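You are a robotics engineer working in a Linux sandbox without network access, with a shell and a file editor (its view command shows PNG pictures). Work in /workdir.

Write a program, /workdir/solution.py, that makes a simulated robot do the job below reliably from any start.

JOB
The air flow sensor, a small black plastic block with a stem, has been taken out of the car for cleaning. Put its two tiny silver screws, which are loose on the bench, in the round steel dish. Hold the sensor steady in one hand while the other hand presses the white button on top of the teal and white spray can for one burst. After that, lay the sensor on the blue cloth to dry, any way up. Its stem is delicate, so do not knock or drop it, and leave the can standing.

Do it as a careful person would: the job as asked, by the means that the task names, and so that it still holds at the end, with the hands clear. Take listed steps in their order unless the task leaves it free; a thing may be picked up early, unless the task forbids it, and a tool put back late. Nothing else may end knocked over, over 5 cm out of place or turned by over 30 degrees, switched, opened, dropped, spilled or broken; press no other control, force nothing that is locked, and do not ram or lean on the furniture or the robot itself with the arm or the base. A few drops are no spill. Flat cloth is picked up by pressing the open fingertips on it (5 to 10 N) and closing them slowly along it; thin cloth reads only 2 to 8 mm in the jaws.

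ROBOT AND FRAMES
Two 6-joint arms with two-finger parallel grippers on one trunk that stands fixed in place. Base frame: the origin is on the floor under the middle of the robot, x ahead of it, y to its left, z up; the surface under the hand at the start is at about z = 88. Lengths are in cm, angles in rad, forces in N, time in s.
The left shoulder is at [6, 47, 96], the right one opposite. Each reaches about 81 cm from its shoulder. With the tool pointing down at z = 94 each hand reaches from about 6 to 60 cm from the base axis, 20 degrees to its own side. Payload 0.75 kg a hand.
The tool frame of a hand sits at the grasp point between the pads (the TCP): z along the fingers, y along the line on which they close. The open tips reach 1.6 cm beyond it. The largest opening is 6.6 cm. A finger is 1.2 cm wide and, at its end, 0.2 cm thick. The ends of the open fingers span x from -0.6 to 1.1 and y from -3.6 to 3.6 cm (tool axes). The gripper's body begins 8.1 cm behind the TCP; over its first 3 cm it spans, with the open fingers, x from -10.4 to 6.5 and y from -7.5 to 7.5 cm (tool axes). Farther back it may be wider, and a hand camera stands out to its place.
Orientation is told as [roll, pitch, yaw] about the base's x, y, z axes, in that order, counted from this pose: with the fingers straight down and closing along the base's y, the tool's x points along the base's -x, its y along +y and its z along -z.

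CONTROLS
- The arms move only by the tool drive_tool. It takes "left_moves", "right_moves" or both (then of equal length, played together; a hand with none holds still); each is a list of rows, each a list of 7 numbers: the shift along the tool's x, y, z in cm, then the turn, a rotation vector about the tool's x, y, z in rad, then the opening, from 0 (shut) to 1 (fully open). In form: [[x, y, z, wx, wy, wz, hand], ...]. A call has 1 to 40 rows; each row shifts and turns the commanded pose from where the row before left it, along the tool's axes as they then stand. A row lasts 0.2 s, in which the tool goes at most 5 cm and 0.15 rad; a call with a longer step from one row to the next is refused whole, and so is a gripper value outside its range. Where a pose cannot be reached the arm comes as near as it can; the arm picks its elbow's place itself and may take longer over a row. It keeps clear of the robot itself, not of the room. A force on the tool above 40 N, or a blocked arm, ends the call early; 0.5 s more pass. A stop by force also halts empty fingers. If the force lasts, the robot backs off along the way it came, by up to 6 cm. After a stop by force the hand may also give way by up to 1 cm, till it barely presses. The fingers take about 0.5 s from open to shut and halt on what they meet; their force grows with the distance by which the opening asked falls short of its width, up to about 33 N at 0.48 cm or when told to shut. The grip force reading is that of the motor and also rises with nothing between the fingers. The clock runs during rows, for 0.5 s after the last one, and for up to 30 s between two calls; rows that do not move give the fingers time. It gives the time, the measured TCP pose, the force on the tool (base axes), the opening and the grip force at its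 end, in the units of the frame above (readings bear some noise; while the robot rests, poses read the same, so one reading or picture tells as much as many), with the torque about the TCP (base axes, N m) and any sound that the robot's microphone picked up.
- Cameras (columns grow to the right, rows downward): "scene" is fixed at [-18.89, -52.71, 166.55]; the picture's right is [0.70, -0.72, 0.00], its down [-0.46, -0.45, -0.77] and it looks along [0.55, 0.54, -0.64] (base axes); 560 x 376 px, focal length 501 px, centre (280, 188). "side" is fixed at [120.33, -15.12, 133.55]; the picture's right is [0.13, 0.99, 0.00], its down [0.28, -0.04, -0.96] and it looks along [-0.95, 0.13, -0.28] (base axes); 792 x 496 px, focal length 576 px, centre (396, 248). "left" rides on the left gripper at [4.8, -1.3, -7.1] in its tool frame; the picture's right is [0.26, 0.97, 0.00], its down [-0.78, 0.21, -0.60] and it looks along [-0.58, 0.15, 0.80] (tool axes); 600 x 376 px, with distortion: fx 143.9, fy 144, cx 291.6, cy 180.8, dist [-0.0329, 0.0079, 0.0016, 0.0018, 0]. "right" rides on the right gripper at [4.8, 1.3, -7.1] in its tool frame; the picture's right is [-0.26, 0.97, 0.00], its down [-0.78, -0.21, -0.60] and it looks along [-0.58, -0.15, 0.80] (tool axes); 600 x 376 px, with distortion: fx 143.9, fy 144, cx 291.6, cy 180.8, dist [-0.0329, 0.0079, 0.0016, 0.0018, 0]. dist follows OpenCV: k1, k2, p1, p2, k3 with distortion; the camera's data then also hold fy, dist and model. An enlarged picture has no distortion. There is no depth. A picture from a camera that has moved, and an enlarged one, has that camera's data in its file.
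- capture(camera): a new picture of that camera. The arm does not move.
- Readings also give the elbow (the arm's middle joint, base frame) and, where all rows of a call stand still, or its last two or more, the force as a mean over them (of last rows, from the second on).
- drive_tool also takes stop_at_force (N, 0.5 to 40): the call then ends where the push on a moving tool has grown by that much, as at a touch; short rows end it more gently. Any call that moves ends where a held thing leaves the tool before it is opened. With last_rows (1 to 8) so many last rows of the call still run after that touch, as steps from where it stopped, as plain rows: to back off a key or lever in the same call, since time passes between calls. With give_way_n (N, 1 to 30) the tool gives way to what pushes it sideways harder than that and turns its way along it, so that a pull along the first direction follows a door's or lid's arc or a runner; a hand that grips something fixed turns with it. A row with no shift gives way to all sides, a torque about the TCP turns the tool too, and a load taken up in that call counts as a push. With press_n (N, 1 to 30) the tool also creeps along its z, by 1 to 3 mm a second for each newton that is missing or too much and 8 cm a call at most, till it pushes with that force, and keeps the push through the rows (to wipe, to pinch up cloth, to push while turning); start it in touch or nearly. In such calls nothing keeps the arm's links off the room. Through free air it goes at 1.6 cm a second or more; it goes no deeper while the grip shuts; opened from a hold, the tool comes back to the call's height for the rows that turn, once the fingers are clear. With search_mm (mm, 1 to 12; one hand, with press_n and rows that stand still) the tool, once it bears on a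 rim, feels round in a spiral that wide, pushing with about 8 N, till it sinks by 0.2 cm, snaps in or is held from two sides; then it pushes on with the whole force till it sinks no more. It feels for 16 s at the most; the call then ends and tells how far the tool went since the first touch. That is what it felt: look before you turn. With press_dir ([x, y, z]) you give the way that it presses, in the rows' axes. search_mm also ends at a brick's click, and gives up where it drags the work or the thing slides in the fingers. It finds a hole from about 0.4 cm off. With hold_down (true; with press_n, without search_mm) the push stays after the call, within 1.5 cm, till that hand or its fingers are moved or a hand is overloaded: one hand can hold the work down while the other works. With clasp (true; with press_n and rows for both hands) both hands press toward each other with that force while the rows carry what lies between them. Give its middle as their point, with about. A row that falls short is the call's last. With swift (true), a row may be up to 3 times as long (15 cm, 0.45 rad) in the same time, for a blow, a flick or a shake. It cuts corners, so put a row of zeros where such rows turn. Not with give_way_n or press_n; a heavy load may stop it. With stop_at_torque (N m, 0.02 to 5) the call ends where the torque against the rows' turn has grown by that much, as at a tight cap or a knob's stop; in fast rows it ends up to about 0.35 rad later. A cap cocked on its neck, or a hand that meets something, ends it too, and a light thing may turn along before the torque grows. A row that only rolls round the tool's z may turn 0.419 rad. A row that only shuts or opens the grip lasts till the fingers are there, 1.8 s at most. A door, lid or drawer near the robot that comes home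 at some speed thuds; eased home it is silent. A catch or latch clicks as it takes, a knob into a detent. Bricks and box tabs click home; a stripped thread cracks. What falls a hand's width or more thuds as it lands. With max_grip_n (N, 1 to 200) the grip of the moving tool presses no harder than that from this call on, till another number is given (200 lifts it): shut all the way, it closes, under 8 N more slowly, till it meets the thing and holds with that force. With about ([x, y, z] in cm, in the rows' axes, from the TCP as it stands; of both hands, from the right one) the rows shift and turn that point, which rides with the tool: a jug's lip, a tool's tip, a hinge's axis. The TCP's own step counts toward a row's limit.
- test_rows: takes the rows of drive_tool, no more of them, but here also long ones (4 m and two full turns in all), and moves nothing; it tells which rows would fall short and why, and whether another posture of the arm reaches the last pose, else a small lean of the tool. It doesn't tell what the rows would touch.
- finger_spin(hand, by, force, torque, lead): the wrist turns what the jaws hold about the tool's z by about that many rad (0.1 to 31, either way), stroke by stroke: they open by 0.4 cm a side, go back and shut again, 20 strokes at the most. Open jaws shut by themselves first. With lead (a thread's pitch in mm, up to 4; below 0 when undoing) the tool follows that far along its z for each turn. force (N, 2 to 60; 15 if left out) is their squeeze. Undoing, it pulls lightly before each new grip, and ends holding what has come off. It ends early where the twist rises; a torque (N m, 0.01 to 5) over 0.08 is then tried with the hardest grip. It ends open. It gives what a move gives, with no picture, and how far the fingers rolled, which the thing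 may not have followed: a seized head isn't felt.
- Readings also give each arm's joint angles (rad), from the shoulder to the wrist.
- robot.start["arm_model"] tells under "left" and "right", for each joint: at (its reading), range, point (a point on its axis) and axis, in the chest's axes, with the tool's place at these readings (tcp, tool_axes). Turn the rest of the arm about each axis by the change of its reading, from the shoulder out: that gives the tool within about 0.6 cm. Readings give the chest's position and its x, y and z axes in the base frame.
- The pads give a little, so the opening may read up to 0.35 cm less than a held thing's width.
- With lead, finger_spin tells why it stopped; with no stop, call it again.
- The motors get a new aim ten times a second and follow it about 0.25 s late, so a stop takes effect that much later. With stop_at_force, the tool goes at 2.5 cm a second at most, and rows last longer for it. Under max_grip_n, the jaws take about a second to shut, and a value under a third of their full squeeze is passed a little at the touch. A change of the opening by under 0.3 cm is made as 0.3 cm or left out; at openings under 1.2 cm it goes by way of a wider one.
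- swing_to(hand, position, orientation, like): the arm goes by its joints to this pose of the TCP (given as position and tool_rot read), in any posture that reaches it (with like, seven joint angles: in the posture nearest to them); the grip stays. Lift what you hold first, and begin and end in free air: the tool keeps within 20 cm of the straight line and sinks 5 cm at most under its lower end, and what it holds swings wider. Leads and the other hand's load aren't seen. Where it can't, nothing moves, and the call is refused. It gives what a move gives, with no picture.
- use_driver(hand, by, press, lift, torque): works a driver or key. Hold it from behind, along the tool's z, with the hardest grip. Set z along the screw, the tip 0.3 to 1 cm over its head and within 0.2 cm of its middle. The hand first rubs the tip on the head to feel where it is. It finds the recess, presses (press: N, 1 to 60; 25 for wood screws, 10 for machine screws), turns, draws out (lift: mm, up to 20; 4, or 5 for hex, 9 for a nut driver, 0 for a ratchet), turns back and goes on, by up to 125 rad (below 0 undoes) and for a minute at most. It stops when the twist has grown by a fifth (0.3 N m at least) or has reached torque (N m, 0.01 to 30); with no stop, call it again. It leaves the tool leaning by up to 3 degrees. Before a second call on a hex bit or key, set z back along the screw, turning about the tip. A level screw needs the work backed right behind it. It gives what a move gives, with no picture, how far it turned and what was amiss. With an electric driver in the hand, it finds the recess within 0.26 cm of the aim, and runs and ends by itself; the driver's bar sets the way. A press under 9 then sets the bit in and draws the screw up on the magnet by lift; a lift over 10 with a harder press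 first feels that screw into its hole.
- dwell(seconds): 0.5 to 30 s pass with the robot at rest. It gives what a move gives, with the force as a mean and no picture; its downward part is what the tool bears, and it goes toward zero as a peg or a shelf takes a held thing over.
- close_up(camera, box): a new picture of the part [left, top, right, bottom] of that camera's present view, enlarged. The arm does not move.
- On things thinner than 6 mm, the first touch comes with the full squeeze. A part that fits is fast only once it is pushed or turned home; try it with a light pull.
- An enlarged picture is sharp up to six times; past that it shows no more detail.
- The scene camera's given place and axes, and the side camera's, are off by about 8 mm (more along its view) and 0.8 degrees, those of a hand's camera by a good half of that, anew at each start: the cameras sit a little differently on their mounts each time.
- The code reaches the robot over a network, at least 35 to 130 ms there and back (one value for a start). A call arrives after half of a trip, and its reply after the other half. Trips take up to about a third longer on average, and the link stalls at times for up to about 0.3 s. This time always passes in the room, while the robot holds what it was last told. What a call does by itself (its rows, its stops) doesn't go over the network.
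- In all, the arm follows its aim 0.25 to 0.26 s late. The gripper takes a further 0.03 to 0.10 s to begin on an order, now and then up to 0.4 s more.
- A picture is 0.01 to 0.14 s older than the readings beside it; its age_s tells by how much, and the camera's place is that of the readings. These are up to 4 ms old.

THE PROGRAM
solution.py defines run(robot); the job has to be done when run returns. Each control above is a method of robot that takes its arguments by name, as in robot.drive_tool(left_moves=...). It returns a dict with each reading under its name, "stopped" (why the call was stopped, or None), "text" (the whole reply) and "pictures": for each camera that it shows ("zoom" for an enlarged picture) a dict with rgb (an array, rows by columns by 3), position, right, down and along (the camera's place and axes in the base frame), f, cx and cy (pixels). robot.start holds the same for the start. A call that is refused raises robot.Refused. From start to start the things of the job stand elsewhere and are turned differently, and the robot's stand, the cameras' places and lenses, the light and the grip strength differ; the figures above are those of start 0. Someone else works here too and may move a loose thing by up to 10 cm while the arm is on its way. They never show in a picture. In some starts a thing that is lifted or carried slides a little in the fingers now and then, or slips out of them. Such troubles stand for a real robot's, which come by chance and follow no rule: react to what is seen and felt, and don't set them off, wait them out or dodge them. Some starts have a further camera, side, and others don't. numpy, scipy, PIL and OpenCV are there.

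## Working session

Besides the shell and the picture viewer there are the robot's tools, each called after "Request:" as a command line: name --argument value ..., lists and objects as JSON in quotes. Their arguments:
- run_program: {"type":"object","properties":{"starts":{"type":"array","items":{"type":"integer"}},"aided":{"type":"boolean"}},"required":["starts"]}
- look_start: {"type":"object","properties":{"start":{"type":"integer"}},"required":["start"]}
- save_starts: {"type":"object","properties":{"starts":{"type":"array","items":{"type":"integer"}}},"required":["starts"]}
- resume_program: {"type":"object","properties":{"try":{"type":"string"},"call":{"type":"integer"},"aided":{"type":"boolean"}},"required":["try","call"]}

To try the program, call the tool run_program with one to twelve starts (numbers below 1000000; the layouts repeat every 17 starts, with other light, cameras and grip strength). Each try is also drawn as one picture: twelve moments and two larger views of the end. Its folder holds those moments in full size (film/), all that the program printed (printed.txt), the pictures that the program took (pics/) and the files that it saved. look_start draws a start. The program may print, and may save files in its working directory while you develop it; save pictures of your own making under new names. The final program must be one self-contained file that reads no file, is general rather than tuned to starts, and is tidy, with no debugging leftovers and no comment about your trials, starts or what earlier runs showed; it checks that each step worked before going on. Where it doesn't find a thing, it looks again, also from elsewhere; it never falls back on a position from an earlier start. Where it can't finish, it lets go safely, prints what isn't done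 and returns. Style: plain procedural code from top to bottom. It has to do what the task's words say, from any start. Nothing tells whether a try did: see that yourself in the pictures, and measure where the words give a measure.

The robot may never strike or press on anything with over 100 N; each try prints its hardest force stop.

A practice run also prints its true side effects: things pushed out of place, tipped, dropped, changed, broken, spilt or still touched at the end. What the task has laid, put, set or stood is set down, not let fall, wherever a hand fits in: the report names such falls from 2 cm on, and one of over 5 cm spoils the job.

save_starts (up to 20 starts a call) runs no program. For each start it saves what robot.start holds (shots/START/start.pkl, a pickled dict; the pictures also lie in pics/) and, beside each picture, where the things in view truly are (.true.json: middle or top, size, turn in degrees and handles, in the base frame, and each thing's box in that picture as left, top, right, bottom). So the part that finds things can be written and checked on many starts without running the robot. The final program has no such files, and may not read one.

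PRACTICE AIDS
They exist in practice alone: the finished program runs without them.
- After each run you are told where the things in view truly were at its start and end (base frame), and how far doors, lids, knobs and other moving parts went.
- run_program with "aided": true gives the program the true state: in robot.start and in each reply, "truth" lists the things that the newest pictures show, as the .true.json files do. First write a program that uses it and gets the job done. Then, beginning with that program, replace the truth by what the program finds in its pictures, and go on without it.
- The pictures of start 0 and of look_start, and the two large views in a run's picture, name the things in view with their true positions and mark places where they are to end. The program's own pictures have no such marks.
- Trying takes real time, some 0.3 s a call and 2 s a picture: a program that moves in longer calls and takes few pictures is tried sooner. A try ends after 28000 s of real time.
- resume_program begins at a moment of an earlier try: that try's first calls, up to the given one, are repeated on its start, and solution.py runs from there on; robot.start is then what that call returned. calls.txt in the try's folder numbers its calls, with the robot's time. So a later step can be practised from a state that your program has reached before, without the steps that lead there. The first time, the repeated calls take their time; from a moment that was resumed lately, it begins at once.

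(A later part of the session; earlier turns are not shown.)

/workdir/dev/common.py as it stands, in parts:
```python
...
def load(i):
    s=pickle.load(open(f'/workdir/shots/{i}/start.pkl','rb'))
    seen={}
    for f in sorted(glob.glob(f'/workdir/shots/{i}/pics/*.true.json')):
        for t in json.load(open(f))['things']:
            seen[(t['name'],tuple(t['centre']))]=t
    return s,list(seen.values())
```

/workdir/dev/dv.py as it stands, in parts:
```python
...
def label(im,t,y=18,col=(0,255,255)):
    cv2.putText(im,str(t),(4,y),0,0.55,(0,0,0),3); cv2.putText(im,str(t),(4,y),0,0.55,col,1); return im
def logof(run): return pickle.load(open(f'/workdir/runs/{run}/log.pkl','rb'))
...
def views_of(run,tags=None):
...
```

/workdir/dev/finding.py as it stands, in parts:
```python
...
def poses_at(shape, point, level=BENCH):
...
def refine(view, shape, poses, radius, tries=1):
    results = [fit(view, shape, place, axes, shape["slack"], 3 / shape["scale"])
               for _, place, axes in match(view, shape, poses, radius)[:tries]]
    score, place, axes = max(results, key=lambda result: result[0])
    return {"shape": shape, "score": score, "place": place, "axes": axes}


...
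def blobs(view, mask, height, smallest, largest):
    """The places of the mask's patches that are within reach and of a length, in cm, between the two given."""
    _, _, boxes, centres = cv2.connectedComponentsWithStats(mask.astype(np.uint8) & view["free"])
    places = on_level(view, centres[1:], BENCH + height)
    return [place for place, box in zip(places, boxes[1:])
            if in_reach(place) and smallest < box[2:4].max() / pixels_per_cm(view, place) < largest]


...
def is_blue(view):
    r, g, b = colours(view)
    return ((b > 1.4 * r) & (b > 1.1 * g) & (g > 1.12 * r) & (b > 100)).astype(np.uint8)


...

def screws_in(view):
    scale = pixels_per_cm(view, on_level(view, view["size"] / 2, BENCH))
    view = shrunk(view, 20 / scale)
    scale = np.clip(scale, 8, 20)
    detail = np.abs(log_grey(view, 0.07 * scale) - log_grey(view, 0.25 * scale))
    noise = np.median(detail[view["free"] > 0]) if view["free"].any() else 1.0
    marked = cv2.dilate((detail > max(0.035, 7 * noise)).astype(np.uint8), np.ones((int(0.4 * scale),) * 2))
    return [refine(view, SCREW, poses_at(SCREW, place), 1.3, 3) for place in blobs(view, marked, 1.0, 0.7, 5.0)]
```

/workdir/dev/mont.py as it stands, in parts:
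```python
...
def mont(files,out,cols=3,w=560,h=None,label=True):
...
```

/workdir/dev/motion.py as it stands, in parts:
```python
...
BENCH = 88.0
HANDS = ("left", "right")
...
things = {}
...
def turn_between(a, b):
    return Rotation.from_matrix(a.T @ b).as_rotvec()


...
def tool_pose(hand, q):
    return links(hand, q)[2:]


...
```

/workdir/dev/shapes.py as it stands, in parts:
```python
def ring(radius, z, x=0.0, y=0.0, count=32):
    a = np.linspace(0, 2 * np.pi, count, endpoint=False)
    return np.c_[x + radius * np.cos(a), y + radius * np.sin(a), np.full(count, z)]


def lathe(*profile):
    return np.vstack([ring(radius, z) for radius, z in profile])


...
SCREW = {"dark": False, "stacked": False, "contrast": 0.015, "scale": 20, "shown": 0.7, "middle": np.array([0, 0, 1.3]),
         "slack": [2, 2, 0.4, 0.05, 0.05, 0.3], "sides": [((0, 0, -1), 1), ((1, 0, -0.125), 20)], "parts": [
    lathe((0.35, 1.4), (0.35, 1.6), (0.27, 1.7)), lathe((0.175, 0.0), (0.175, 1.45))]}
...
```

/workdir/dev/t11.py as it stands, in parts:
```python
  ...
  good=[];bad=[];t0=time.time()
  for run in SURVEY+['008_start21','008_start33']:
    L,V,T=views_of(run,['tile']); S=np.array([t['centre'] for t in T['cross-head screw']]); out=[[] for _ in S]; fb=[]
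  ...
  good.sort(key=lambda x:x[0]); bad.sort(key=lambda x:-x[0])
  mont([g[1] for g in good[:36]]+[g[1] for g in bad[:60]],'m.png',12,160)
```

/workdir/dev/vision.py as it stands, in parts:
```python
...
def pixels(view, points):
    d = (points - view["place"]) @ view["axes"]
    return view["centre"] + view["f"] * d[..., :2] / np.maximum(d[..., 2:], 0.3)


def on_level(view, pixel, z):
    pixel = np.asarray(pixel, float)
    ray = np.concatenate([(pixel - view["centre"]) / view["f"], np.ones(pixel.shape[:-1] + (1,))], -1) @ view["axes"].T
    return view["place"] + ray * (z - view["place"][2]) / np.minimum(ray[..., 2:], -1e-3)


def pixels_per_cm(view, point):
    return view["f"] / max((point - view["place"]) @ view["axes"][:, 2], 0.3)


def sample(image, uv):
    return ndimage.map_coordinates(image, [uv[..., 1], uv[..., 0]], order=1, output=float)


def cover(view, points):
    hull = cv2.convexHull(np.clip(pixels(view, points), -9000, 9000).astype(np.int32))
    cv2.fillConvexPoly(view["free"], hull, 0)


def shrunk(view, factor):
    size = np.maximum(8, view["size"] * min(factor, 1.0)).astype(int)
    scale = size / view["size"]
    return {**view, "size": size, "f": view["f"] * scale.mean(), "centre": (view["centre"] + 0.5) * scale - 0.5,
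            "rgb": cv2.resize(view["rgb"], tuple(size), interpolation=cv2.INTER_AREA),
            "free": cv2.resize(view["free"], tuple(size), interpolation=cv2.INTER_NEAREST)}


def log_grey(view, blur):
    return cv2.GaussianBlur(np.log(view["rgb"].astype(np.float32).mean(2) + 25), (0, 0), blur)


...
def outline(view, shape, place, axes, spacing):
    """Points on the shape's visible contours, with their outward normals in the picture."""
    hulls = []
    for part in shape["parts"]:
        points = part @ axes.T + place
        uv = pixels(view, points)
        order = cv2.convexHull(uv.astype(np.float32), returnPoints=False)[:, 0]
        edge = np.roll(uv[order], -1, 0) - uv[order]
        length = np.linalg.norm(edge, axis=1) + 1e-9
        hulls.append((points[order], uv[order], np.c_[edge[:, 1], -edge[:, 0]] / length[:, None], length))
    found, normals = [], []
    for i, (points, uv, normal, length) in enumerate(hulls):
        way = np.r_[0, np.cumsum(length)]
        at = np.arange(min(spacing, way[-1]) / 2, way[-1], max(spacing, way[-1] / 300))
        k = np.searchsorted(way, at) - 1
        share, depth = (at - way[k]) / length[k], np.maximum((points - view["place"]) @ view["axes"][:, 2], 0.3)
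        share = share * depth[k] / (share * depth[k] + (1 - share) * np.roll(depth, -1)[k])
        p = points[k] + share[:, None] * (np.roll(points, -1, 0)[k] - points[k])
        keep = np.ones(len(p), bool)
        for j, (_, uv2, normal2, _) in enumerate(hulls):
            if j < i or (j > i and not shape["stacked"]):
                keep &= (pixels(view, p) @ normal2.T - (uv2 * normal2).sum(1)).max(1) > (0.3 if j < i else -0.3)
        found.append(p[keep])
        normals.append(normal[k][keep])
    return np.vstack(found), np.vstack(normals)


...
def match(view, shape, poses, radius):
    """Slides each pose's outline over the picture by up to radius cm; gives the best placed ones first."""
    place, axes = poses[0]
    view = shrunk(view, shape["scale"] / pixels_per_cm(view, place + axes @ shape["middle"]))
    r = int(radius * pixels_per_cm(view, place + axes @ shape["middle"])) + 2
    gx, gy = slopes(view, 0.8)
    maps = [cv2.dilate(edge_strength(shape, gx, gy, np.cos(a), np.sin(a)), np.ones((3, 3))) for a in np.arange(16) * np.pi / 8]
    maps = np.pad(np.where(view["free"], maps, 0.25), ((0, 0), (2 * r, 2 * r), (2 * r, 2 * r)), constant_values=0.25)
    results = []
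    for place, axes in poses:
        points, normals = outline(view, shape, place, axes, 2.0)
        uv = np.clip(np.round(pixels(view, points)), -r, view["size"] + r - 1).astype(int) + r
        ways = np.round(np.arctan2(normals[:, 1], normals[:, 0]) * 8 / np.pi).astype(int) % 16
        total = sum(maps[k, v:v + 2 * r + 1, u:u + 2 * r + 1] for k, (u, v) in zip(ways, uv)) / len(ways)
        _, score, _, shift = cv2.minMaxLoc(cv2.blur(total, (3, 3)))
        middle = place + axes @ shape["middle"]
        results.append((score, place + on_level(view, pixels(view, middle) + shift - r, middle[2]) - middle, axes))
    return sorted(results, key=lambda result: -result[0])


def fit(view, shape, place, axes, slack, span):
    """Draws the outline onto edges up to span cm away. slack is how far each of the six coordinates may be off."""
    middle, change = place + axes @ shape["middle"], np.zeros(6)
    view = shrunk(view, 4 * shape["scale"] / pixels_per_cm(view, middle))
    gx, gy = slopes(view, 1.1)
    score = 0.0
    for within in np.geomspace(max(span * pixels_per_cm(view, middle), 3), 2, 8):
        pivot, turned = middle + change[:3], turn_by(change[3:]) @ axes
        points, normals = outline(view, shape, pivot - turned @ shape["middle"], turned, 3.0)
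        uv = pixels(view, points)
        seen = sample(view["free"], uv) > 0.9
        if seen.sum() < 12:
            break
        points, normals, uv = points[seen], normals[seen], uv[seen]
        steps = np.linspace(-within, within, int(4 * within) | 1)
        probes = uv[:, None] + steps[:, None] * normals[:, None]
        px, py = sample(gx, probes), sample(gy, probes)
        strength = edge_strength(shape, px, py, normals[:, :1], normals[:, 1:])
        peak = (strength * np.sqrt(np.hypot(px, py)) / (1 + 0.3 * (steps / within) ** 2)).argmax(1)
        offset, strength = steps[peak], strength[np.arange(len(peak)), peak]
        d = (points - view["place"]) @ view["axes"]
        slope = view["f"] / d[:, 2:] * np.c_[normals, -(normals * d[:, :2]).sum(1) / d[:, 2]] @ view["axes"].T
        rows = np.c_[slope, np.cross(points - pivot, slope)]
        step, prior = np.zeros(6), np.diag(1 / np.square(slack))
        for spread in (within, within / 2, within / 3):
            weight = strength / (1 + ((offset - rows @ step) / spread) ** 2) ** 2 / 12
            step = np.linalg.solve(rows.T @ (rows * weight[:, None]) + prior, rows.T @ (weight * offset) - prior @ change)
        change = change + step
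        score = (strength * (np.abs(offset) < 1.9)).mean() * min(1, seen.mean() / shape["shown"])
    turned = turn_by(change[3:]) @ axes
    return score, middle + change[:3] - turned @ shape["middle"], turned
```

```bash
cd /workdir/dev && cat > t13.py <<'E'
import pickle,numpy as np
np.set_printoptions(precision=2,suppress=True,linewidth=200)
rows=pickle.load(open('/tmp/rows.pkl','rb'))
A=np.array([r[3:] for r in rows]); run=np.array([r[0] for r in rows]); cam=np.array([r[1] for r in rows])
d,busy,vis,lum,sat,obl,peak,x,y,s=A.T
for name,k in [('all',d>-1),('busy',busy<.32),('vis',(busy<.32)&(vis>.5)),('sat',(busy<.32)&(vis>.5)&(sat<1.25)),('peak',(busy<.32)&(vis>.5)&(sat<1.25)&(peak>.2)),('lum',(busy<.32)&(vis>.5)&(sat<1.25)&(peak>.2)&(lum>85))]:
    print(name,(k&(d<3)).sum(),(k&(d>=3)).sum()/14)
import matplotlib; matplotlib.use('Agg'); import matplotlib.pyplot as P
P.figure(figsize=(13,8))
P.scatter(y[k&(d>=3)],x[k&(d>=3)],c=obl[k&(d>=3)],s=12); P.colorbar(); P.scatter(y[k&(d<3)],x[k&(d<3)],c='r',marker='x',s=10); P.savefig('m.png')
E
python3 t13.py
```

```text
all 233 139.42857142857142
busy 231 121.57142857142857
vis 229 112.85714285714286
sat 229 45.642857142857146
peak 219 18.214285714285715
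lum 218 17.5Traceback (most recent call last):
  File "/workdir/dev/t13.py", line 8, in <module>
    import matplotlib; matplotlib.use('Agg'); import matplotlib.pyplot as P
    ^^^^^^^^^^^^^^^^^
ModuleNotFoundError: No module named 'matplotlib'
```

```bash
cd /workdir/dev && cat > t13.py <<'E'
import pickle,numpy as np
np.set_printoptions(precision=2,suppress=True,linewidth=200)
rows=pickle.load(open('/tmp/rows.pkl','rb'))
A=np.array([r[3:] for r in rows]); run=np.array([r[0] for r in rows]); cam=np.array([r[1] for r in rows])
d,busy,vis,lum,sat,obl,peak,x,y,s=A.T
for pk in (.12,.15,.2):
  for name,k in [('nosat',(busy<.32)&(vis>.5)&(peak>pk)),('sat',(busy<.32)&(vis>.5)&(sat<1.25)&(peak>pk))]:
    print(pk,name,(k&(d<3)).sum(),(k&(d>=3)).sum()/14)
E
python3 t13.py
python3 - <<'E'
import re
s=open('/workdir/dev/finding.py').read()
i=s.index('def screws_in')
s=s[:i]+'''def screws_in(view):
    """Small sharp marks with quiet surroundings, scored by how well a screw's outline fits them."""
    scale = pixels_per_cm(view, on_level(view, view["size"] / 2, BENCH))
    view = shrunk(view, 20 / scale)
    scale = np.clip(scale, 8, 20)
    detail = np.abs(log_grey(view, 0.07 * scale) - log_grey(view, 0.25 * scale)) * view["free"]
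    noise = np.median(detail[view["free"] > 0]) if view["free"].any() else 1.0
    marked = cv2.dilate((detail > max(0.035, 7 * noise)).astype(np.uint8), np.ones((int(0.4 * scale),) * 2))
    sharp = cv2.dilate(detail, np.ones((int(scale),) * 2))
    found = []
    for place in blobs(view, marked, 1.0, 0.7, 5.0):
        around = pixels(view, place + lathe((1.7, 0), (2.2, 0)) @ view["axes"].T)
        around = around[sample(view["free"], around) > 0.9]
        if len(around) > 32 and sample(marked, around).mean() < 0.33 and sample(sharp, pixels(view, place[None]))[0] > 0.16:
            found.append(refine(view, SCREW, poses_at(SCREW, place), 1.3, 3))
    return found
'''
open('/workdir/dev/finding.py','w').write(s)
s=open('/workdir/dev/vision.py').read()
s=s.replace("if seen.sum() < 12:","if seen.sum() < 6:")
open('/workdir/dev/vision.py','w').write(s)
E
time python3 t11.py
```

```text
0.12 nosat 226 34.0
0.12 sat 226 26.642857142857142
0.15 nosat 226 25.285714285714285
0.15 sat 226 22.642857142857142
0.2 nosat 219 18.714285714285715
0.2 sat 219 18.214285714285715
17 leS80 leS84 leS79 riS72 riS72 riS78 | scS57 siL71 leS82 leS82 leS84 leS55 leS84 riS67 riS56 riL61 || false 23 [0.85 0.82 0.79 0.76 0.72]
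18 leS82 leS85 riL70 riS74 | scS75 scS73 siS44 siL57 leS83 leS82 leS85 leS61 riS66 riS64 riS69 || false 28 [0.92 0.92 0.92 0.92 0.87]
19 scS69 scS66 leL82 leS82 leS83 riS64 riS54 riS64 | scS60 scL64 siS71 siS69 siL72 leS83 leS83 leS88 || false 14 [0.68 0.66 0.64 0.62 0.61]
20 scS59 riS71 riS69 riS71 | scS64 scS51 scS61 siL60 leS85 leS82 leS84 riL53 riL38 riL40 || false 17 [0.75 0.62 0.61 0.61 0.6 ]
22 scL65 scL66 scL63 leL45 leL81 leL48 leS77 leS78 riS52 riS62 riS49 riS66 riS50 riS66 | scS68 scL69 scL63 scS67 siS73 siL78 leL67 leL66 riS49 riS44 riS49 || false 17 [0.89 0.74 0.73 0.56 0.55]
23 scS92 scS92 siS69 siL71 leS87 leS23 riS59 riS56 riS64 | scS92 leS82 leS90 leS84 riS59 riS54 riL47 riS68 || false 35 [0.93 0.93 0.92 0.92 0.92]
24 scS83 scS84 scS84 siS72 siS69 siS78 leS79 leS80 leS80 riS63 riS57 riS61 | scS84 scS84 scS84 scS83 siS85 siS81 siS83 leS86 leS80 riS49 riL60 riS53 riS67 riS64 || false 35 [0.79 0.79 0.78 0.72 0.71]
25 siL76 leL64 riS59 | scS81 scS83 scS72 siS76 siS62 leS78 leS75 || false 17 [0.67 0.65 0.65 0.57 0.56]
26 scS83 scS81 siS77 leS88 leS84 leS87 riS53 riL59 riS59 | scS83 scS82 siS80 leS83 leS81 leS55 leS81 leS85 riS58 riS51 riS54 || false 18 [0.72 0.65 0.57 0.57 0.57]
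27 scL62 scL59 siS72 leS33 | scL66 scL53 siS61 || false 15 [0.83 0.61 0.55 0.55 0.54]
28 scS84 scL71 scS76 leS84 leS89 leS82 leS88 riS67 riL56 riS63 | scS74 scS74 scS76 siS62 leS89 leS83 leS89 riS64 riL60 riS63 || false 17 [0.88 0.7  0.68 0.66 0.59]
29 siL68 siS61 siS75 leS87 leS87 leS80 | scL56 siS77 siS78 siS66 leS72 leS70 leS74 || false 23 [0.83 0.71 0.65 0.62 0.61]
21 scS87 scS86 scS87 siL71 siL70 siS76 siL76 siL77 leS75 leS73 leS73 | scS84 scS90 leS87 leS86 leS81 riS74 riS75 riS75 || false 27 [0.71 0.71 0.7  0.7  0.69]
33 scS90 scS90 siL59 siS55 leS81 leL78 leS80 leS79 leS85 leS75 |  || false 24 [0.92 0.92 0.88 0.87 0.85]
59.383156538009644
real	0m59.764s
user	0m56.310s
sys	0m3.821s
```

View /workdir/dev/m.png

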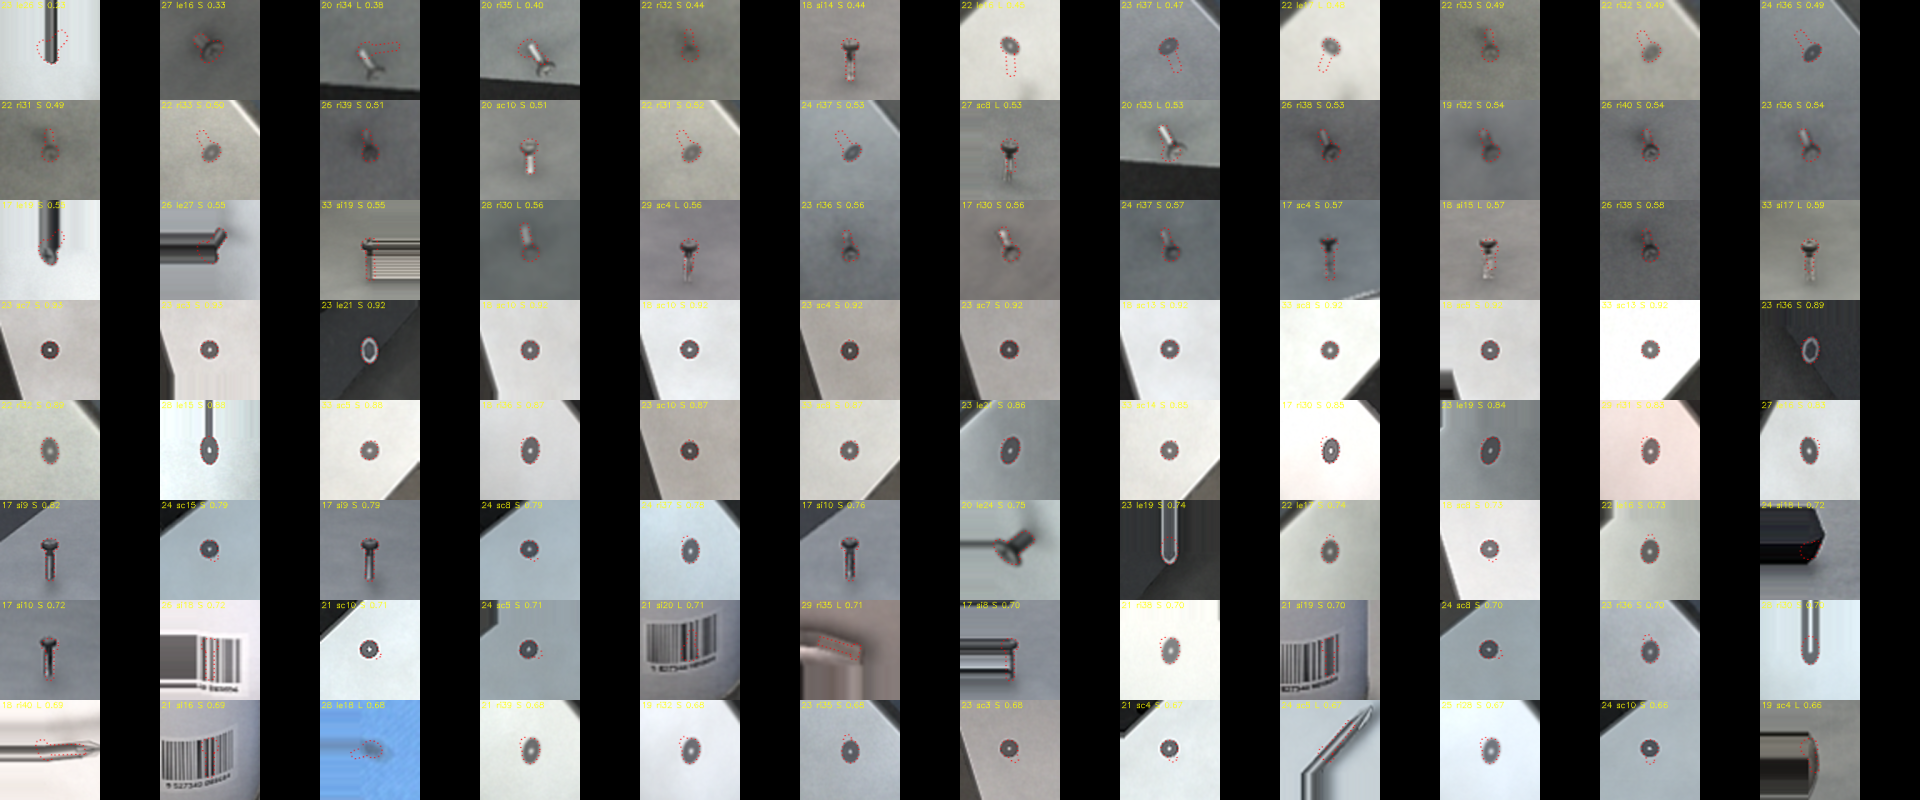

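```bash
cd /workdir/dev && cat > t14.py <<'E'
for f in 'motion shapes vision looking finding dv'.split(): exec(open(f+'.py').read())
ims=[]
for run,k in (('008_start33',1),('009_start27',1),('009_start27',0),('009_start25',0)):
    L,V,T=views_of(run,['tile']); S=np.array([t['centre'] for t in T['cross-head screw']]); print(S)
    for v in V:
        c=pixels(v,S[k]); r=int(5*pixels_per_cm(v,S[k]))
        if (c>0).all() and (c<v['size']).all() and sample(v['free'],c[None])[0]>.5:
            im=cv2.resize(cv2.getRectSubPix(np.ascontiguousarray(v['rgb'][:,:,::-1]),(2*r,2*r),tuple(map(float,c))),(240,240))
            ims.append(label(im,f"{run[9:]} {v['cam']}{v['n']}"))
mont(ims,'m.png',8,240,240)
E
python3 t14.py
```

```text
[[40.   1.5 88.9]
 [22.6 -4.  88.9]]
[[43.3 27.9 88.9]
 [38.2 38.4 88.9]]
[[43.3 27.9 88.9]
 [38.2 38.4 88.9]]
[[50.  -4.  88.9]
 [37.2 13.6 88.9]]
```

View /workdir/dev/m.png

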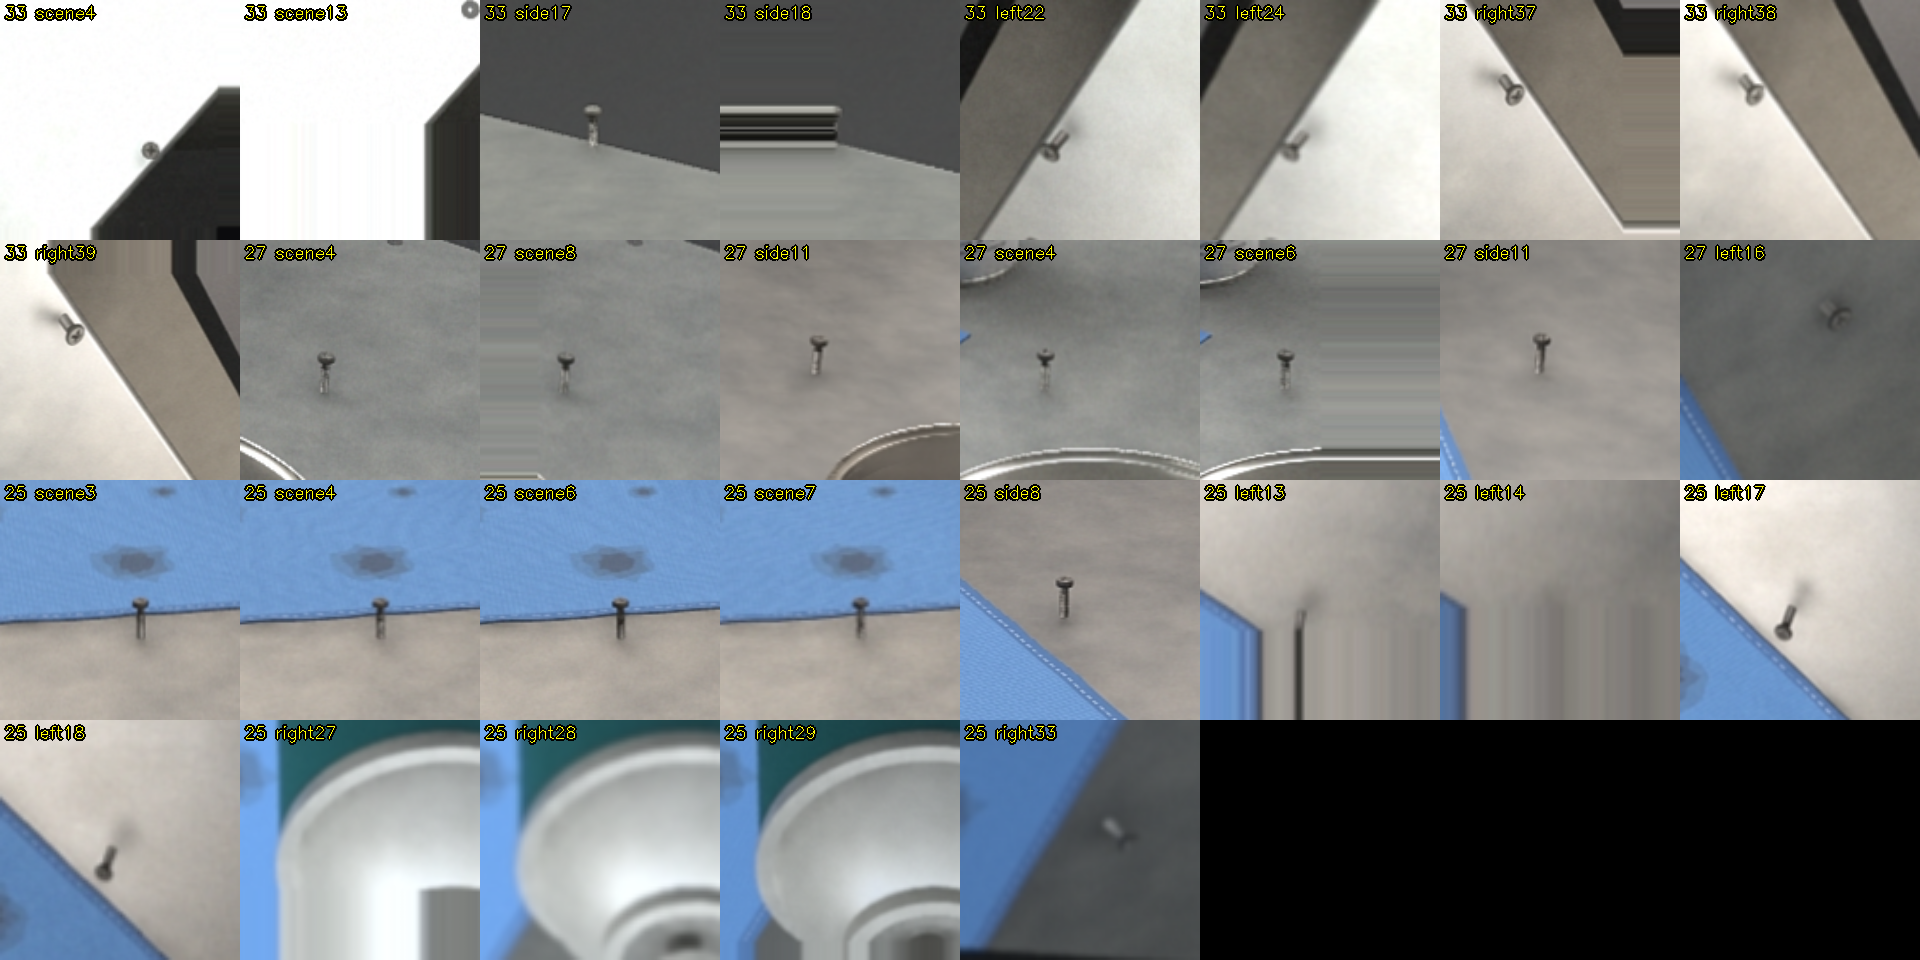

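```bash
cd /workdir/dev && python3 - <<'E'
s=open('/workdir/dev/finding.py').read()
i=s.index('def screws_in')
s=s[:i]+'''def specks(view, scale):
    """How far each pixel stands out, darker or lighter, from every straight line of 3 cm through it."""
    grey, half = log_grey(view, 0.07 * scale), int(1.5 * scale)
    closed, opened = [], []
    for way in ring(half, 0, count=32)[:16, :2].round().astype(int):
        line = cv2.line(np.zeros((2 * half + 1,) * 2, np.uint8), half - way, half + way, 1)
        line |= line[::-1, ::-1]
        closed.append(cv2.morphologyEx(grey, cv2.MORPH_CLOSE, line))
        opened.append(cv2.morphologyEx(grey, cv2.MORPH_OPEN, line))
    return np.maximum(np.min(closed, 0) - grey, grey - np.max(opened, 0)) * view["free"]


def screws_in(view):
    """Specks with quiet surroundings, scored by a screw's outline. Seen from straight above, they count for less."""
    scale = pixels_per_cm(view, on_level(view, view["size"] / 2, BENCH))
    view = shrunk(view, 16 / scale)
    scale = np.clip(scale, 8, 16)
    marked = (cv2.blur(specks(view, scale), (3, 3)) > THR).astype(np.uint8)
    marked = cv2.dilate(marked, np.ones((int(0.5 * scale),) * 2))
    found = []
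    for place in blobs(view, marked, 1.0, 0.8, 4.0):
        around = pixels(view, place + lathe((1.7, 0), (2.2, 0)) @ view["axes"].T)
        around = around[sample(view["free"], around) > 0.9]
        if len(around) > 36 and sample(marked, around).mean() < 0.2:
            screw, sight = refine(view, SCREW, poses_at(SCREW, place), 1.3, 3), view["place"] - place
            screw["score"] *= np.clip(np.hypot(*sight[:2]) / sight[2] / 0.7, 0.6, 1)
            found.append(screw)
    return found
THR=0.1
'''
open('/workdir/dev/finding.py','w').write(s)
E
time python3 t11.py
```

```text
17 leS80 leS84 leS79 riS65 riS62 riS66 | scS55 scL60 siL70 leS82 leS82 leS84 leS72 riS67 riS67 riS65 || false 254 [0.83 0.82 0.79 0.79 0.78]
18 scS52 siL51 leS49 leS41 leS51 riL70 riS74 riL35 | scS45 scS44 siS45 siL58 leS82 leS80 leS83 riS66 riS65 riS68 || false 211 [0.68 0.68 0.67 0.67 0.65]
19 scS61 scS73 siL81 siL73 siS77 siS84 siL59 leL82 leS82 leS82 riS64 riS54 riS65 | scS60 scL64 siS70 siS69 siL72 leS81 leS82 leS53 || false 203 [0.85 0.85 0.82 0.82 0.76]
20 scS70 scS56 scS59 siL66 leL60 riS60 riS56 riS59 | scS62 scS51 scS59 siL66 leS62 leS59 leS61 || false 235 [0.8  0.76 0.76 0.75 0.74]
22 scL60 scL66 scL59 siL54 leS47 leL80 leL48 leS77 leS78 riS52 riS57 riS64 riS50 riS63 | scL70 scL68 scL60 scS67 siS74 siL78 leL71 leL66 leS69 riS43 riS38 riS42 riL56 riS58 riL54 || false 182 [0.89 0.78 0.78 0.78 0.75]
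23 scS55 scS55 siS68 siL71 leS82 leS89 leS86 leS87 riS52 riS50 riS56 | scS55 siS61 leS82 leS89 leS84 riS59 riL51 riL46 riS70 || false 238 [0.78 0.76 0.76 0.72 0.72]
24 scS50 scS50 scS50 siS73 siS70 siS78 leS79 leS80 leS80 riS60 riS57 riS61 | scS50 scS50 scS51 scS49 siS85 siS81 siS84 leS86 leS80 riS50 riS59 riS53 riS67 riS64 || false 209 [0.78 0.75 0.74 0.73 0.72]
25 scL67 scS78 scL74 scS73 scL66 scS79 scL76 scL68 siL75 leL62 leS83 leS80 riL53 | scS81 scS83 scS65 siS74 siS67 leS63 leS60 || false 192 [0.76 0.75 0.74 0.73 0.7 ]
26 scS50 scS48 siS77 leS89 leS84 leS82 riS53 riS56 riS60 | scS50 scS49 siS76 leS83 leL56 leS81 leS81 leS84 riS50 riS46 riS48 || false 258 [0.76 0.74 0.74 0.72 0.72]
27 scL65 scL56 siS72 leS34 | scL62 scL52 scS49 siL62 || false 208 [0.79 0.77 0.76 0.74 0.73]
28 scS84 scL70 scS75 leS89 leS82 leS87 riS63 riL57 riS61 | scL60 scS74 scL60 scS74 scL75 scL76 siS61 siS61 leS89 leS83 leS89 riS62 riL57 riS63 || false 187 [0.77 0.76 0.75 0.72 0.72]
29 scL51 siS66 siS69 siS75 leS53 leS52 leS48 | scL55 siS77 siS78 siS69 leS43 leS42 leS44 || false 255 [0.82 0.79 0.79 0.77 0.76]
21 scS52 scS52 scS52 siL71 siL67 siS74 siL76 siL78 leS45 leS44 leS43 | scS51 scS54 siL78 siS81 siL79 siS81 siL77 siS81 siL78 siS81 leS86 leS85 leS81 riS75 riS75 riS75 || false 244 [0.78 0.78 0.77 0.77 0.77]
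33 scS54 scS54 siS54 leS81 leS79 leS78 leS80 leS72 riL54 | siL57 leL74 riS64 riS67 riS63 || false 227 [0.81 0.79 0.76 0.76 0.74]
388.99291491508484
real	6m29.393s
user	6m5.883s
sys	0m22.829s
```

View /workdir/dev/m.png

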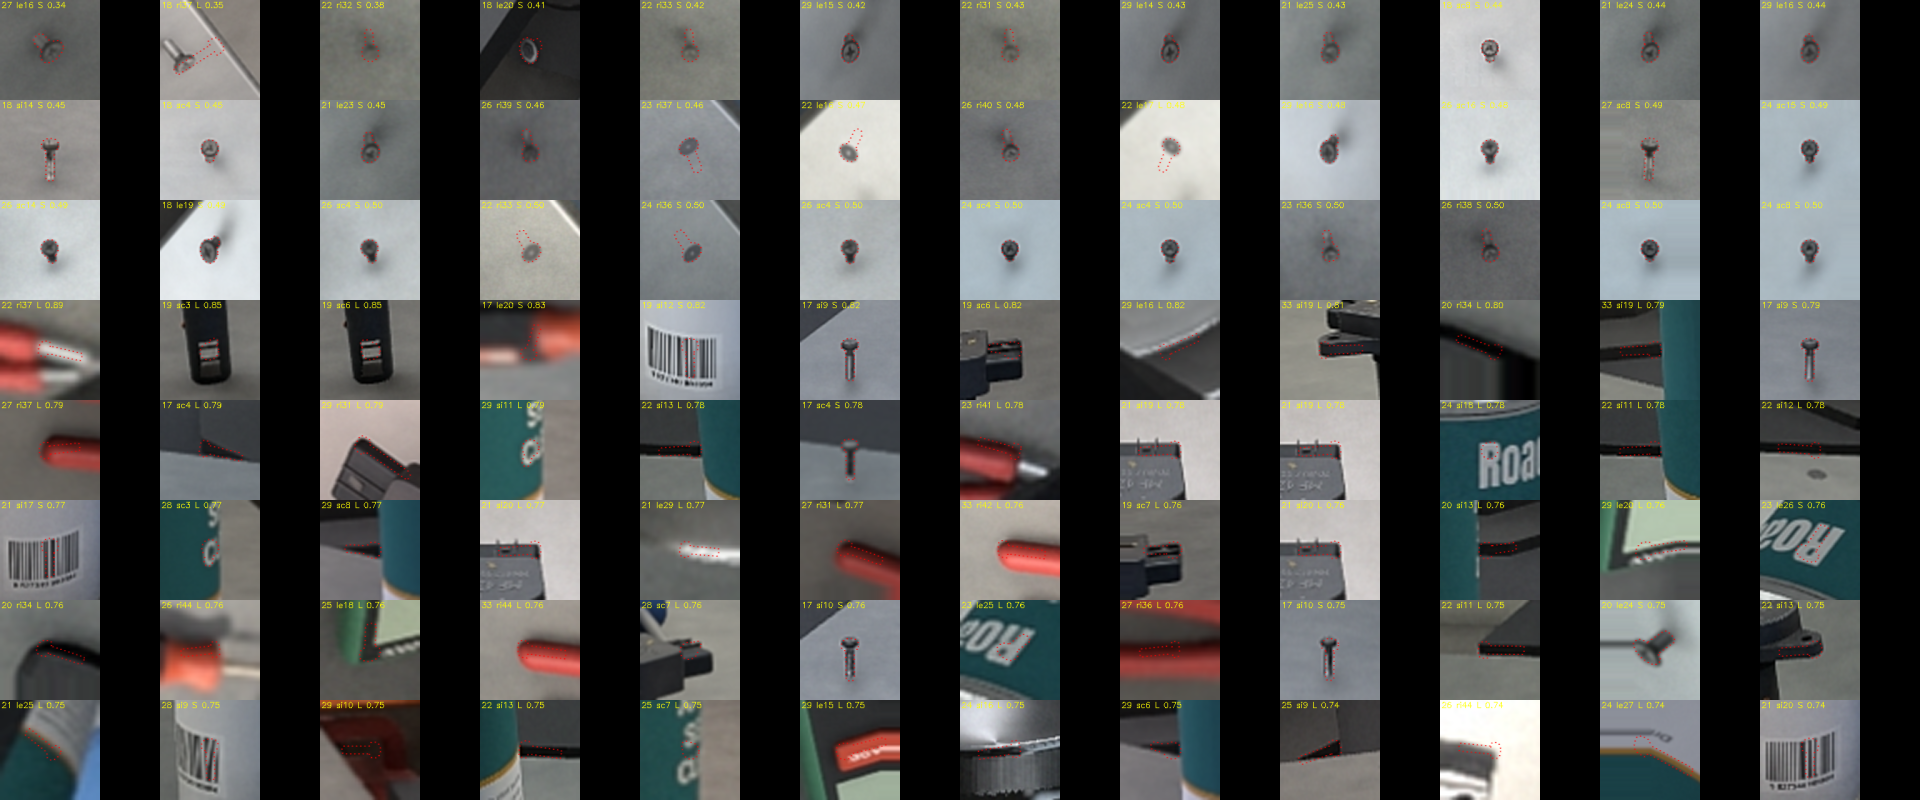

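```bash
cd /workdir/dev && python3 - <<'E'
s=open('/workdir/dev/vision.py').read()
s=s.replace('''"""Points on the shape's visible contours, with their outward normals in the picture."""''','''"""Points on the shape's visible contours, with their outward normals in the picture and their parts' numbers."""''')
s=s.replace("return np.vstack(found), np.vstack(normals)","return np.vstack(found), np.vstack(normals), np.repeat(np.arange(len(found)), [len(p) for p in found])")
s=s.replace("points, normals = outline(view, shape, place, axes, 2.0)","points, normals, _ = outline(view, shape, place, axes, 2.0)")
s=s.replace("points, normals = outline(view, shape, pivot","points, normals, parts = outline(view, shape, pivot")
s=s.replace("points, normals, uv = points[seen], normals[seen], uv[seen]","points, normals, parts, uv = points[seen], normals[seen], parts[seen], uv[seen]")
s=s.replace('''        score = (strength * (np.abs(offset) < 1.9)).mean() * min(1, seen.mean() / shape["shown"])
''','''        support = strength * (np.abs(offset) < 1.9)
        weakest = min([support[parts == k].mean() for k in set(parts) if (parts == k).mean() > 0.15] + [support.mean()])
        score = (weakest if shape is SCREW else support.mean()) * min(1, seen.mean() / shape["shown"])
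''')
open('/workdir/dev/vision.py','w').write(s)
s=open('/workdir/dev/finding.py').read()
i=s.index('def screws_in')
s=s[:i]+'''def screws_in(view):
    """Grey specks on plain ground, scored by a screw's outline. Seen from straight above, they count for less."""
    scale = pixels_per_cm(view, on_level(view, view["size"] / 2, BENCH))
    view = shrunk(view, 16 / scale)
    scale = np.clip(scale, 8, 16)
    for name in ("can", "dish", "sensor"):
        if name in things:
            cover(view, np.vstack(things[name]["shape"]["parts"]) @ things[name]["axes"].T + things[name]["place"]) if COVER else 0
    rgb = cv2.blur(view["rgb"], (5, 5)).astype(np.float32)
    grey = (rgb.max(2) < 1.3 * rgb.min(2) + 5) | (is_blue(view) > 0)
    busy = cv2.blur(np.abs(log_grey(view, 0.07 * scale) - log_grey(view, 0.25 * scale)), (5, 5)) > 0.03
    plain = (grey & ~busy & (rgb.mean(2) > 70)).astype(np.uint8)
    marked = cv2.dilate((cv2.blur(specks(view, scale), (3, 3)) > THR).astype(np.uint8), np.ones((int(0.5 * scale),) * 2))
    found = []
    for place in blobs(view, marked, 1.0, 0.9, 4.0):
        around = pixels(view, place + lathe((1.5, 0), (2.0, 0)) @ view["axes"].T)
        around = around[sample(view["free"], around) > 0.9]
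        if len(around) > 36 and sample(plain, around).mean() > 0.35 and sample(grey, pixels(view, place[None]))[0] > 0.5:
            screw, sight = refine(view, SCREW, poses_at(SCREW, place), 1.3, 3), view["place"] - place
            screw['raw']=screw['score']; screw['plain']=sample(plain, around).mean(); screw['obl']=np.hypot(*sight[:2]) / sight[2]
            screw["score"] *= np.clip(np.hypot(*sight[:2]) / sight[2] / 0.7, 0.6, 1) * (0.6 + 0.4 * sample(plain, around).mean())
            found.append(screw)
    return found
THR=0.11; COVER=0
'''
open('/workdir/dev/finding.py','w').write(s)
s=open('/workdir/dev/t11.py').read()
s=s.replace("    for v in V:\n","    things.clear()\n    for v in V:\n").replace("4): out","4.2): out").replace("2.6 if","3.3 if")
s=s.replace("for run in SURVEY+['008_start21','008_start33']:","for run in (SURVEY+['008_start21','008_start33'])[int(sys.argv[1])::2]:")
s=s.replace("'m.png',12,160)","f'm{sys.argv[1]}.png',12,160,160)").replace("good[:36]","good[:24]").replace("bad[:60]","bad[:48]")
open('/workdir/dev/t11.py','w').write(s)
E
export OMP_NUM_THREADS=1 OPENBLAS_NUM_THREADS=1; time (python3 t11.py 0 > /tmp/a & python3 t11.py 1 > /tmp/b; wait); cat /tmp/a /tmp/b
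```

```text
17 siS79 siS67 leS75 leS81 leS75 riS55 riS44 riS63 | scL41 scS54 siS65 siS77 siS72 leS78 leS78 leS84 leS48 leS72 riS66 riS49 riS69 || false 168 [0.61 0.55 0.54 0.54 0.54]
19 scS61 scL47 siL67 siL59 siS59 siS69 leL77 leS79 leS82 riS54 riL48 riS53 | scL50 scS51 siL63 siS67 siL65 leS79 leS80 leS50 || false 155 [0.73 0.65 0.62 0.61 0.59]
22 scL52 scL54 scL51 siS39 leL07 leL76 leL20 leS77 leL68 riL15 riS46 riL09 riS64 riL11 riS51 | scL59 scL63 scL52 scS60 siS71 siL76 leL65 leL58 leS62 riL40 riL25 riL33 riL33 riL47 riL38 || false 137 [0.71 0.63 0.63 0.6  0.58]
24 scS50 scS46 scS49 siL42 siS51 siL45 siL58 siS61 leS69 leS75 leS78 riS44 riS45 riS40 | scS45 scS50 scS50 scS48 siS78 siL73 siS74 leS85 leS76 riL11 riS55 riL14 riS59 riS60 || false 146 [0.59 0.57 0.55 0.53 0.53]
26 scS48 scS47 siS70 leS88 leS81 leS80 riS57 riL47 riS46 | scS48 scS48 siS72 leS79 leL30 leL44 leS77 leL36 leS80 leS84 riS38 riL34 riL38 || false 188 [0.6  0.58 0.54 0.51 0.51]
28 scS77 scL62 scS63 leS87 leS74 leS83 riS57 riL54 riS60 | scL53 scS60 scL52 scL65 scL67 scL70 siL53 siL50 leS85 leS77 leS83 riS57 riL47 riS56 || false 149 [0.65 0.62 0.61 0.54 0.54]
21 scS44 scS44 scS45 siL55 siL59 siS73 siL58 siL66 leS38 leS36 leS30 | scS49 scS53 siS72 siL61 siL74 siL71 siS71 leS86 leS83 leS79 riS70 riS71 riS70 || false 171 [0.62 0.59 0.59 0.58 0.57]
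148.10949182510376
18 scS45 siL41 leS40 leS42 riS53 riS65 | scS29 scS31 siL41 siS43 leS81 leS77 leS80 riS62 riS63 riS68 || false 168 [0.54 0.51 0.51 0.51 0.51]
20 scS60 scS36 scS43 siL55 leL44 leL42 riS46 riS47 riS37 | scL57 scL42 scS52 siL52 leS61 leS58 leS61 || false 184 [0.75 0.56 0.55 0.52 0.51]
23 scS55 scS55 siS66 siS65 leS76 leS85 leS79 leS82 leL36 riS35 riL26 riS46 | scS55 siL52 leS82 leS87 leS83 riL13 riS54 riL13 riS49 riL13 riS67 || false 161 [0.53 0.52 0.51 0.51 0.51]
25 scL58 scS71 scL69 scL66 scL59 scS67 scL11 scL68 scL60 siL73 leL44 leS69 leS65 riS52 | scS78 scS79 scS57 siS69 siS66 leS57 leS50 || false 144 [0.63 0.61 0.56 0.56 0.55]
27 scS55 scL53 siS71 leL24 | scL61 scS42 siL53 || false 150 [0.56 0.54 0.53 0.52 0.51]
29 scL37 siL65 siL55 siS72 leS46 leS43 leS43 | scL55 siS77 siS73 siS66 leS29 leS31 leS33 || false 182 [0.66 0.61 0.56 0.54 0.52]
33 scS54 scS54 siS56 leS78 leS76 leS74 leS79 leS71 riL35 riL35 | siS45 riS59 riS61 riS57 || false 168 [0.59 0.57 0.56 0.54 0.54]
143.06885170936584
real	2m28.547s
user	4m30.387s
sys	0m19.429s
```

View /workdir/dev/m1.png

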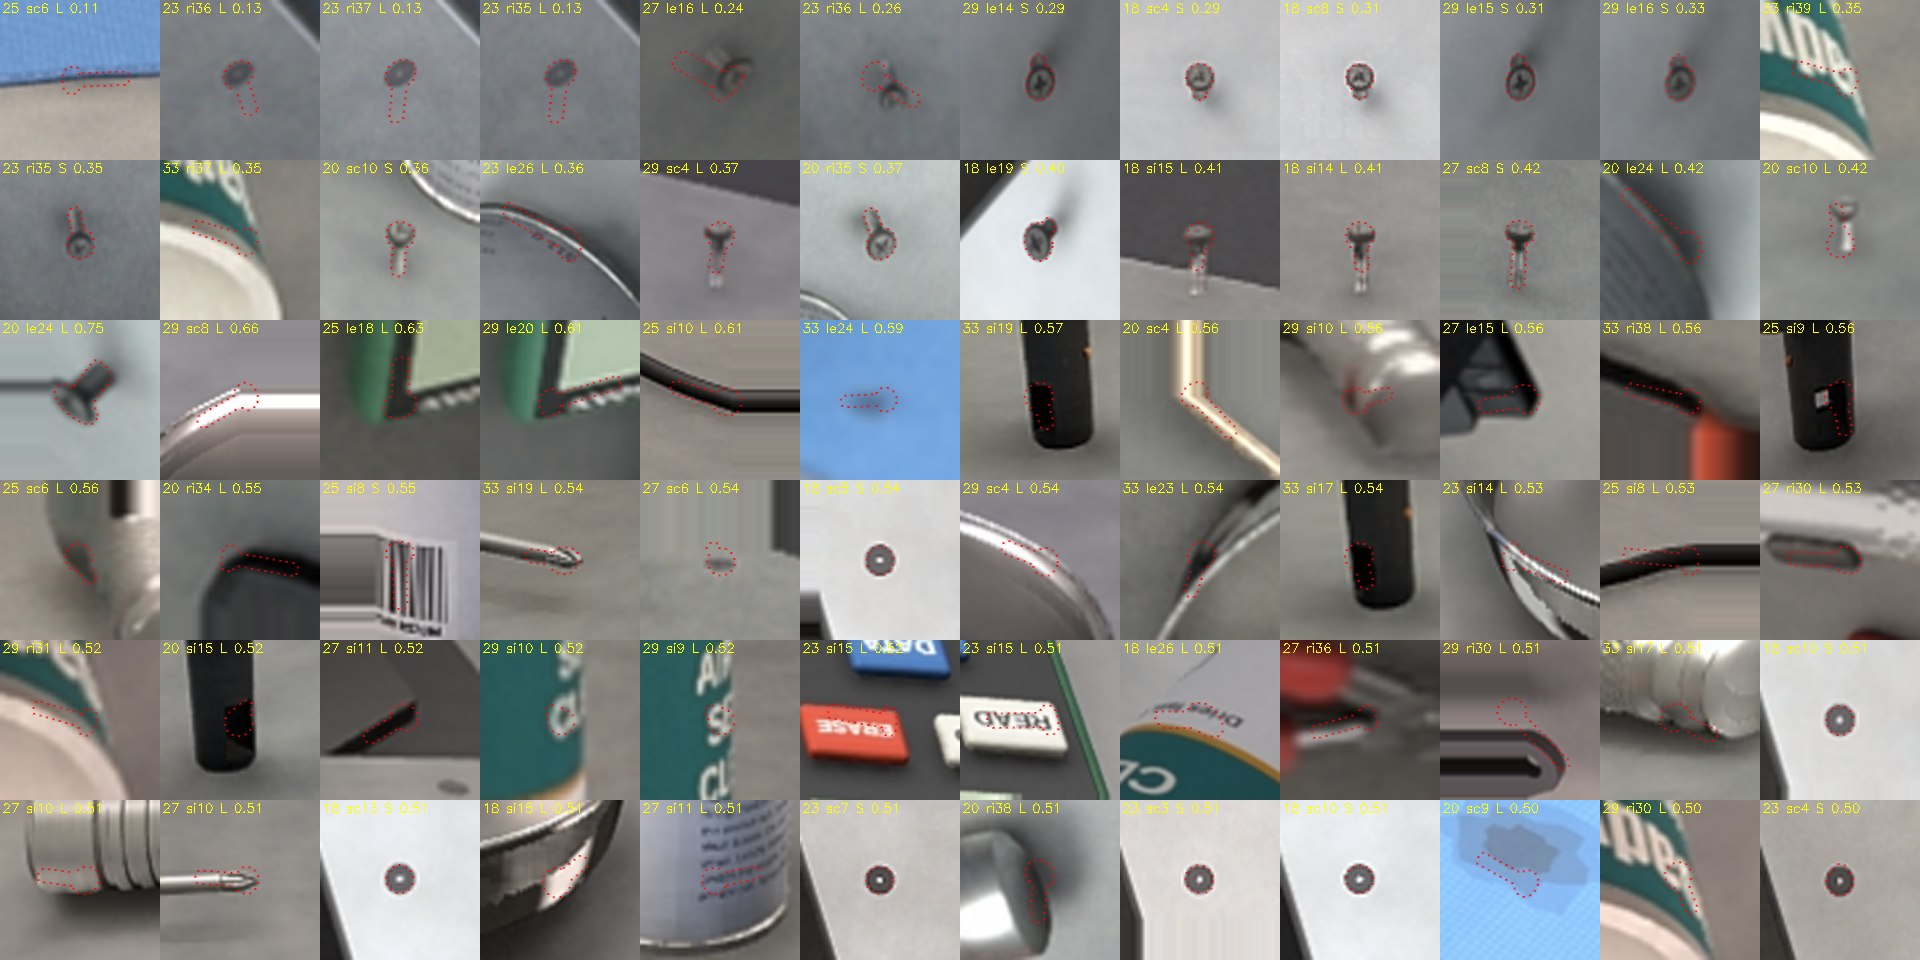

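```bash
cd /workdir/dev && cat > t15.py <<'E'
for f in 'motion shapes vision looking finding dv'.split(): exec(open(f+'.py').read())
def jac(h,q):
    p,R=tool_pose(h,q); J=np.zeros((6,6))
    for k in range(6):
        d=q.copy(); d[k]+=1e-5; p2,R2=tool_pose(h,d); J[:3,k]=(p2-p)/1e-5/100; J[3:,k]=R@turn_between(R,R2)/1e-5
    return J
X=[];Y=[]
for run in sorted(os.listdir('../runs')):
    try: L=logof(run)
    except Exception as e: continue
    for e in L['log']:
        if e['call'][0]!='drive_tool' or 'arms' not in e: continue
        for h in HANDS:
            if h+'_moves' in e['call'][1] and 'aim' in e['arms'][h]:
                q=np.array(e[h+'_joint angles'])[[0,1,3,4,5,6]]; W=np.r_[e[h+'_wrist_force'],e[h+'_ft_torque']]
                X.append(e['arms'][h]['aim']-q); Y.append(jac(h,q).T@W)
                if e['tag']=='press': print(run,np.array(e[h+'_position']),W,(X[-1]*1000).round(),Y[-1],[l for l in e['text'].split('\n') if 'heard' in l])
X=np.array(X);Y=np.array(Y); print(len(X))
for k in range(6):
    A=np.c_[X[:,k],np.ones(len(X))]; c=np.linalg.lstsq(A,Y[:,k],rcond=None)[0]; print(k,c,np.corrcoef(X[:,k],Y[:,k])[0,1])
E
python3 t15.py
```

```text
Traceback (most recent call last):
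  File "/workdir/dev/t15.py", line 11, in <module>
    for e in L['log']:
             ~^^^^^^^
TypeError: list indices must be integers or slices, not str
```

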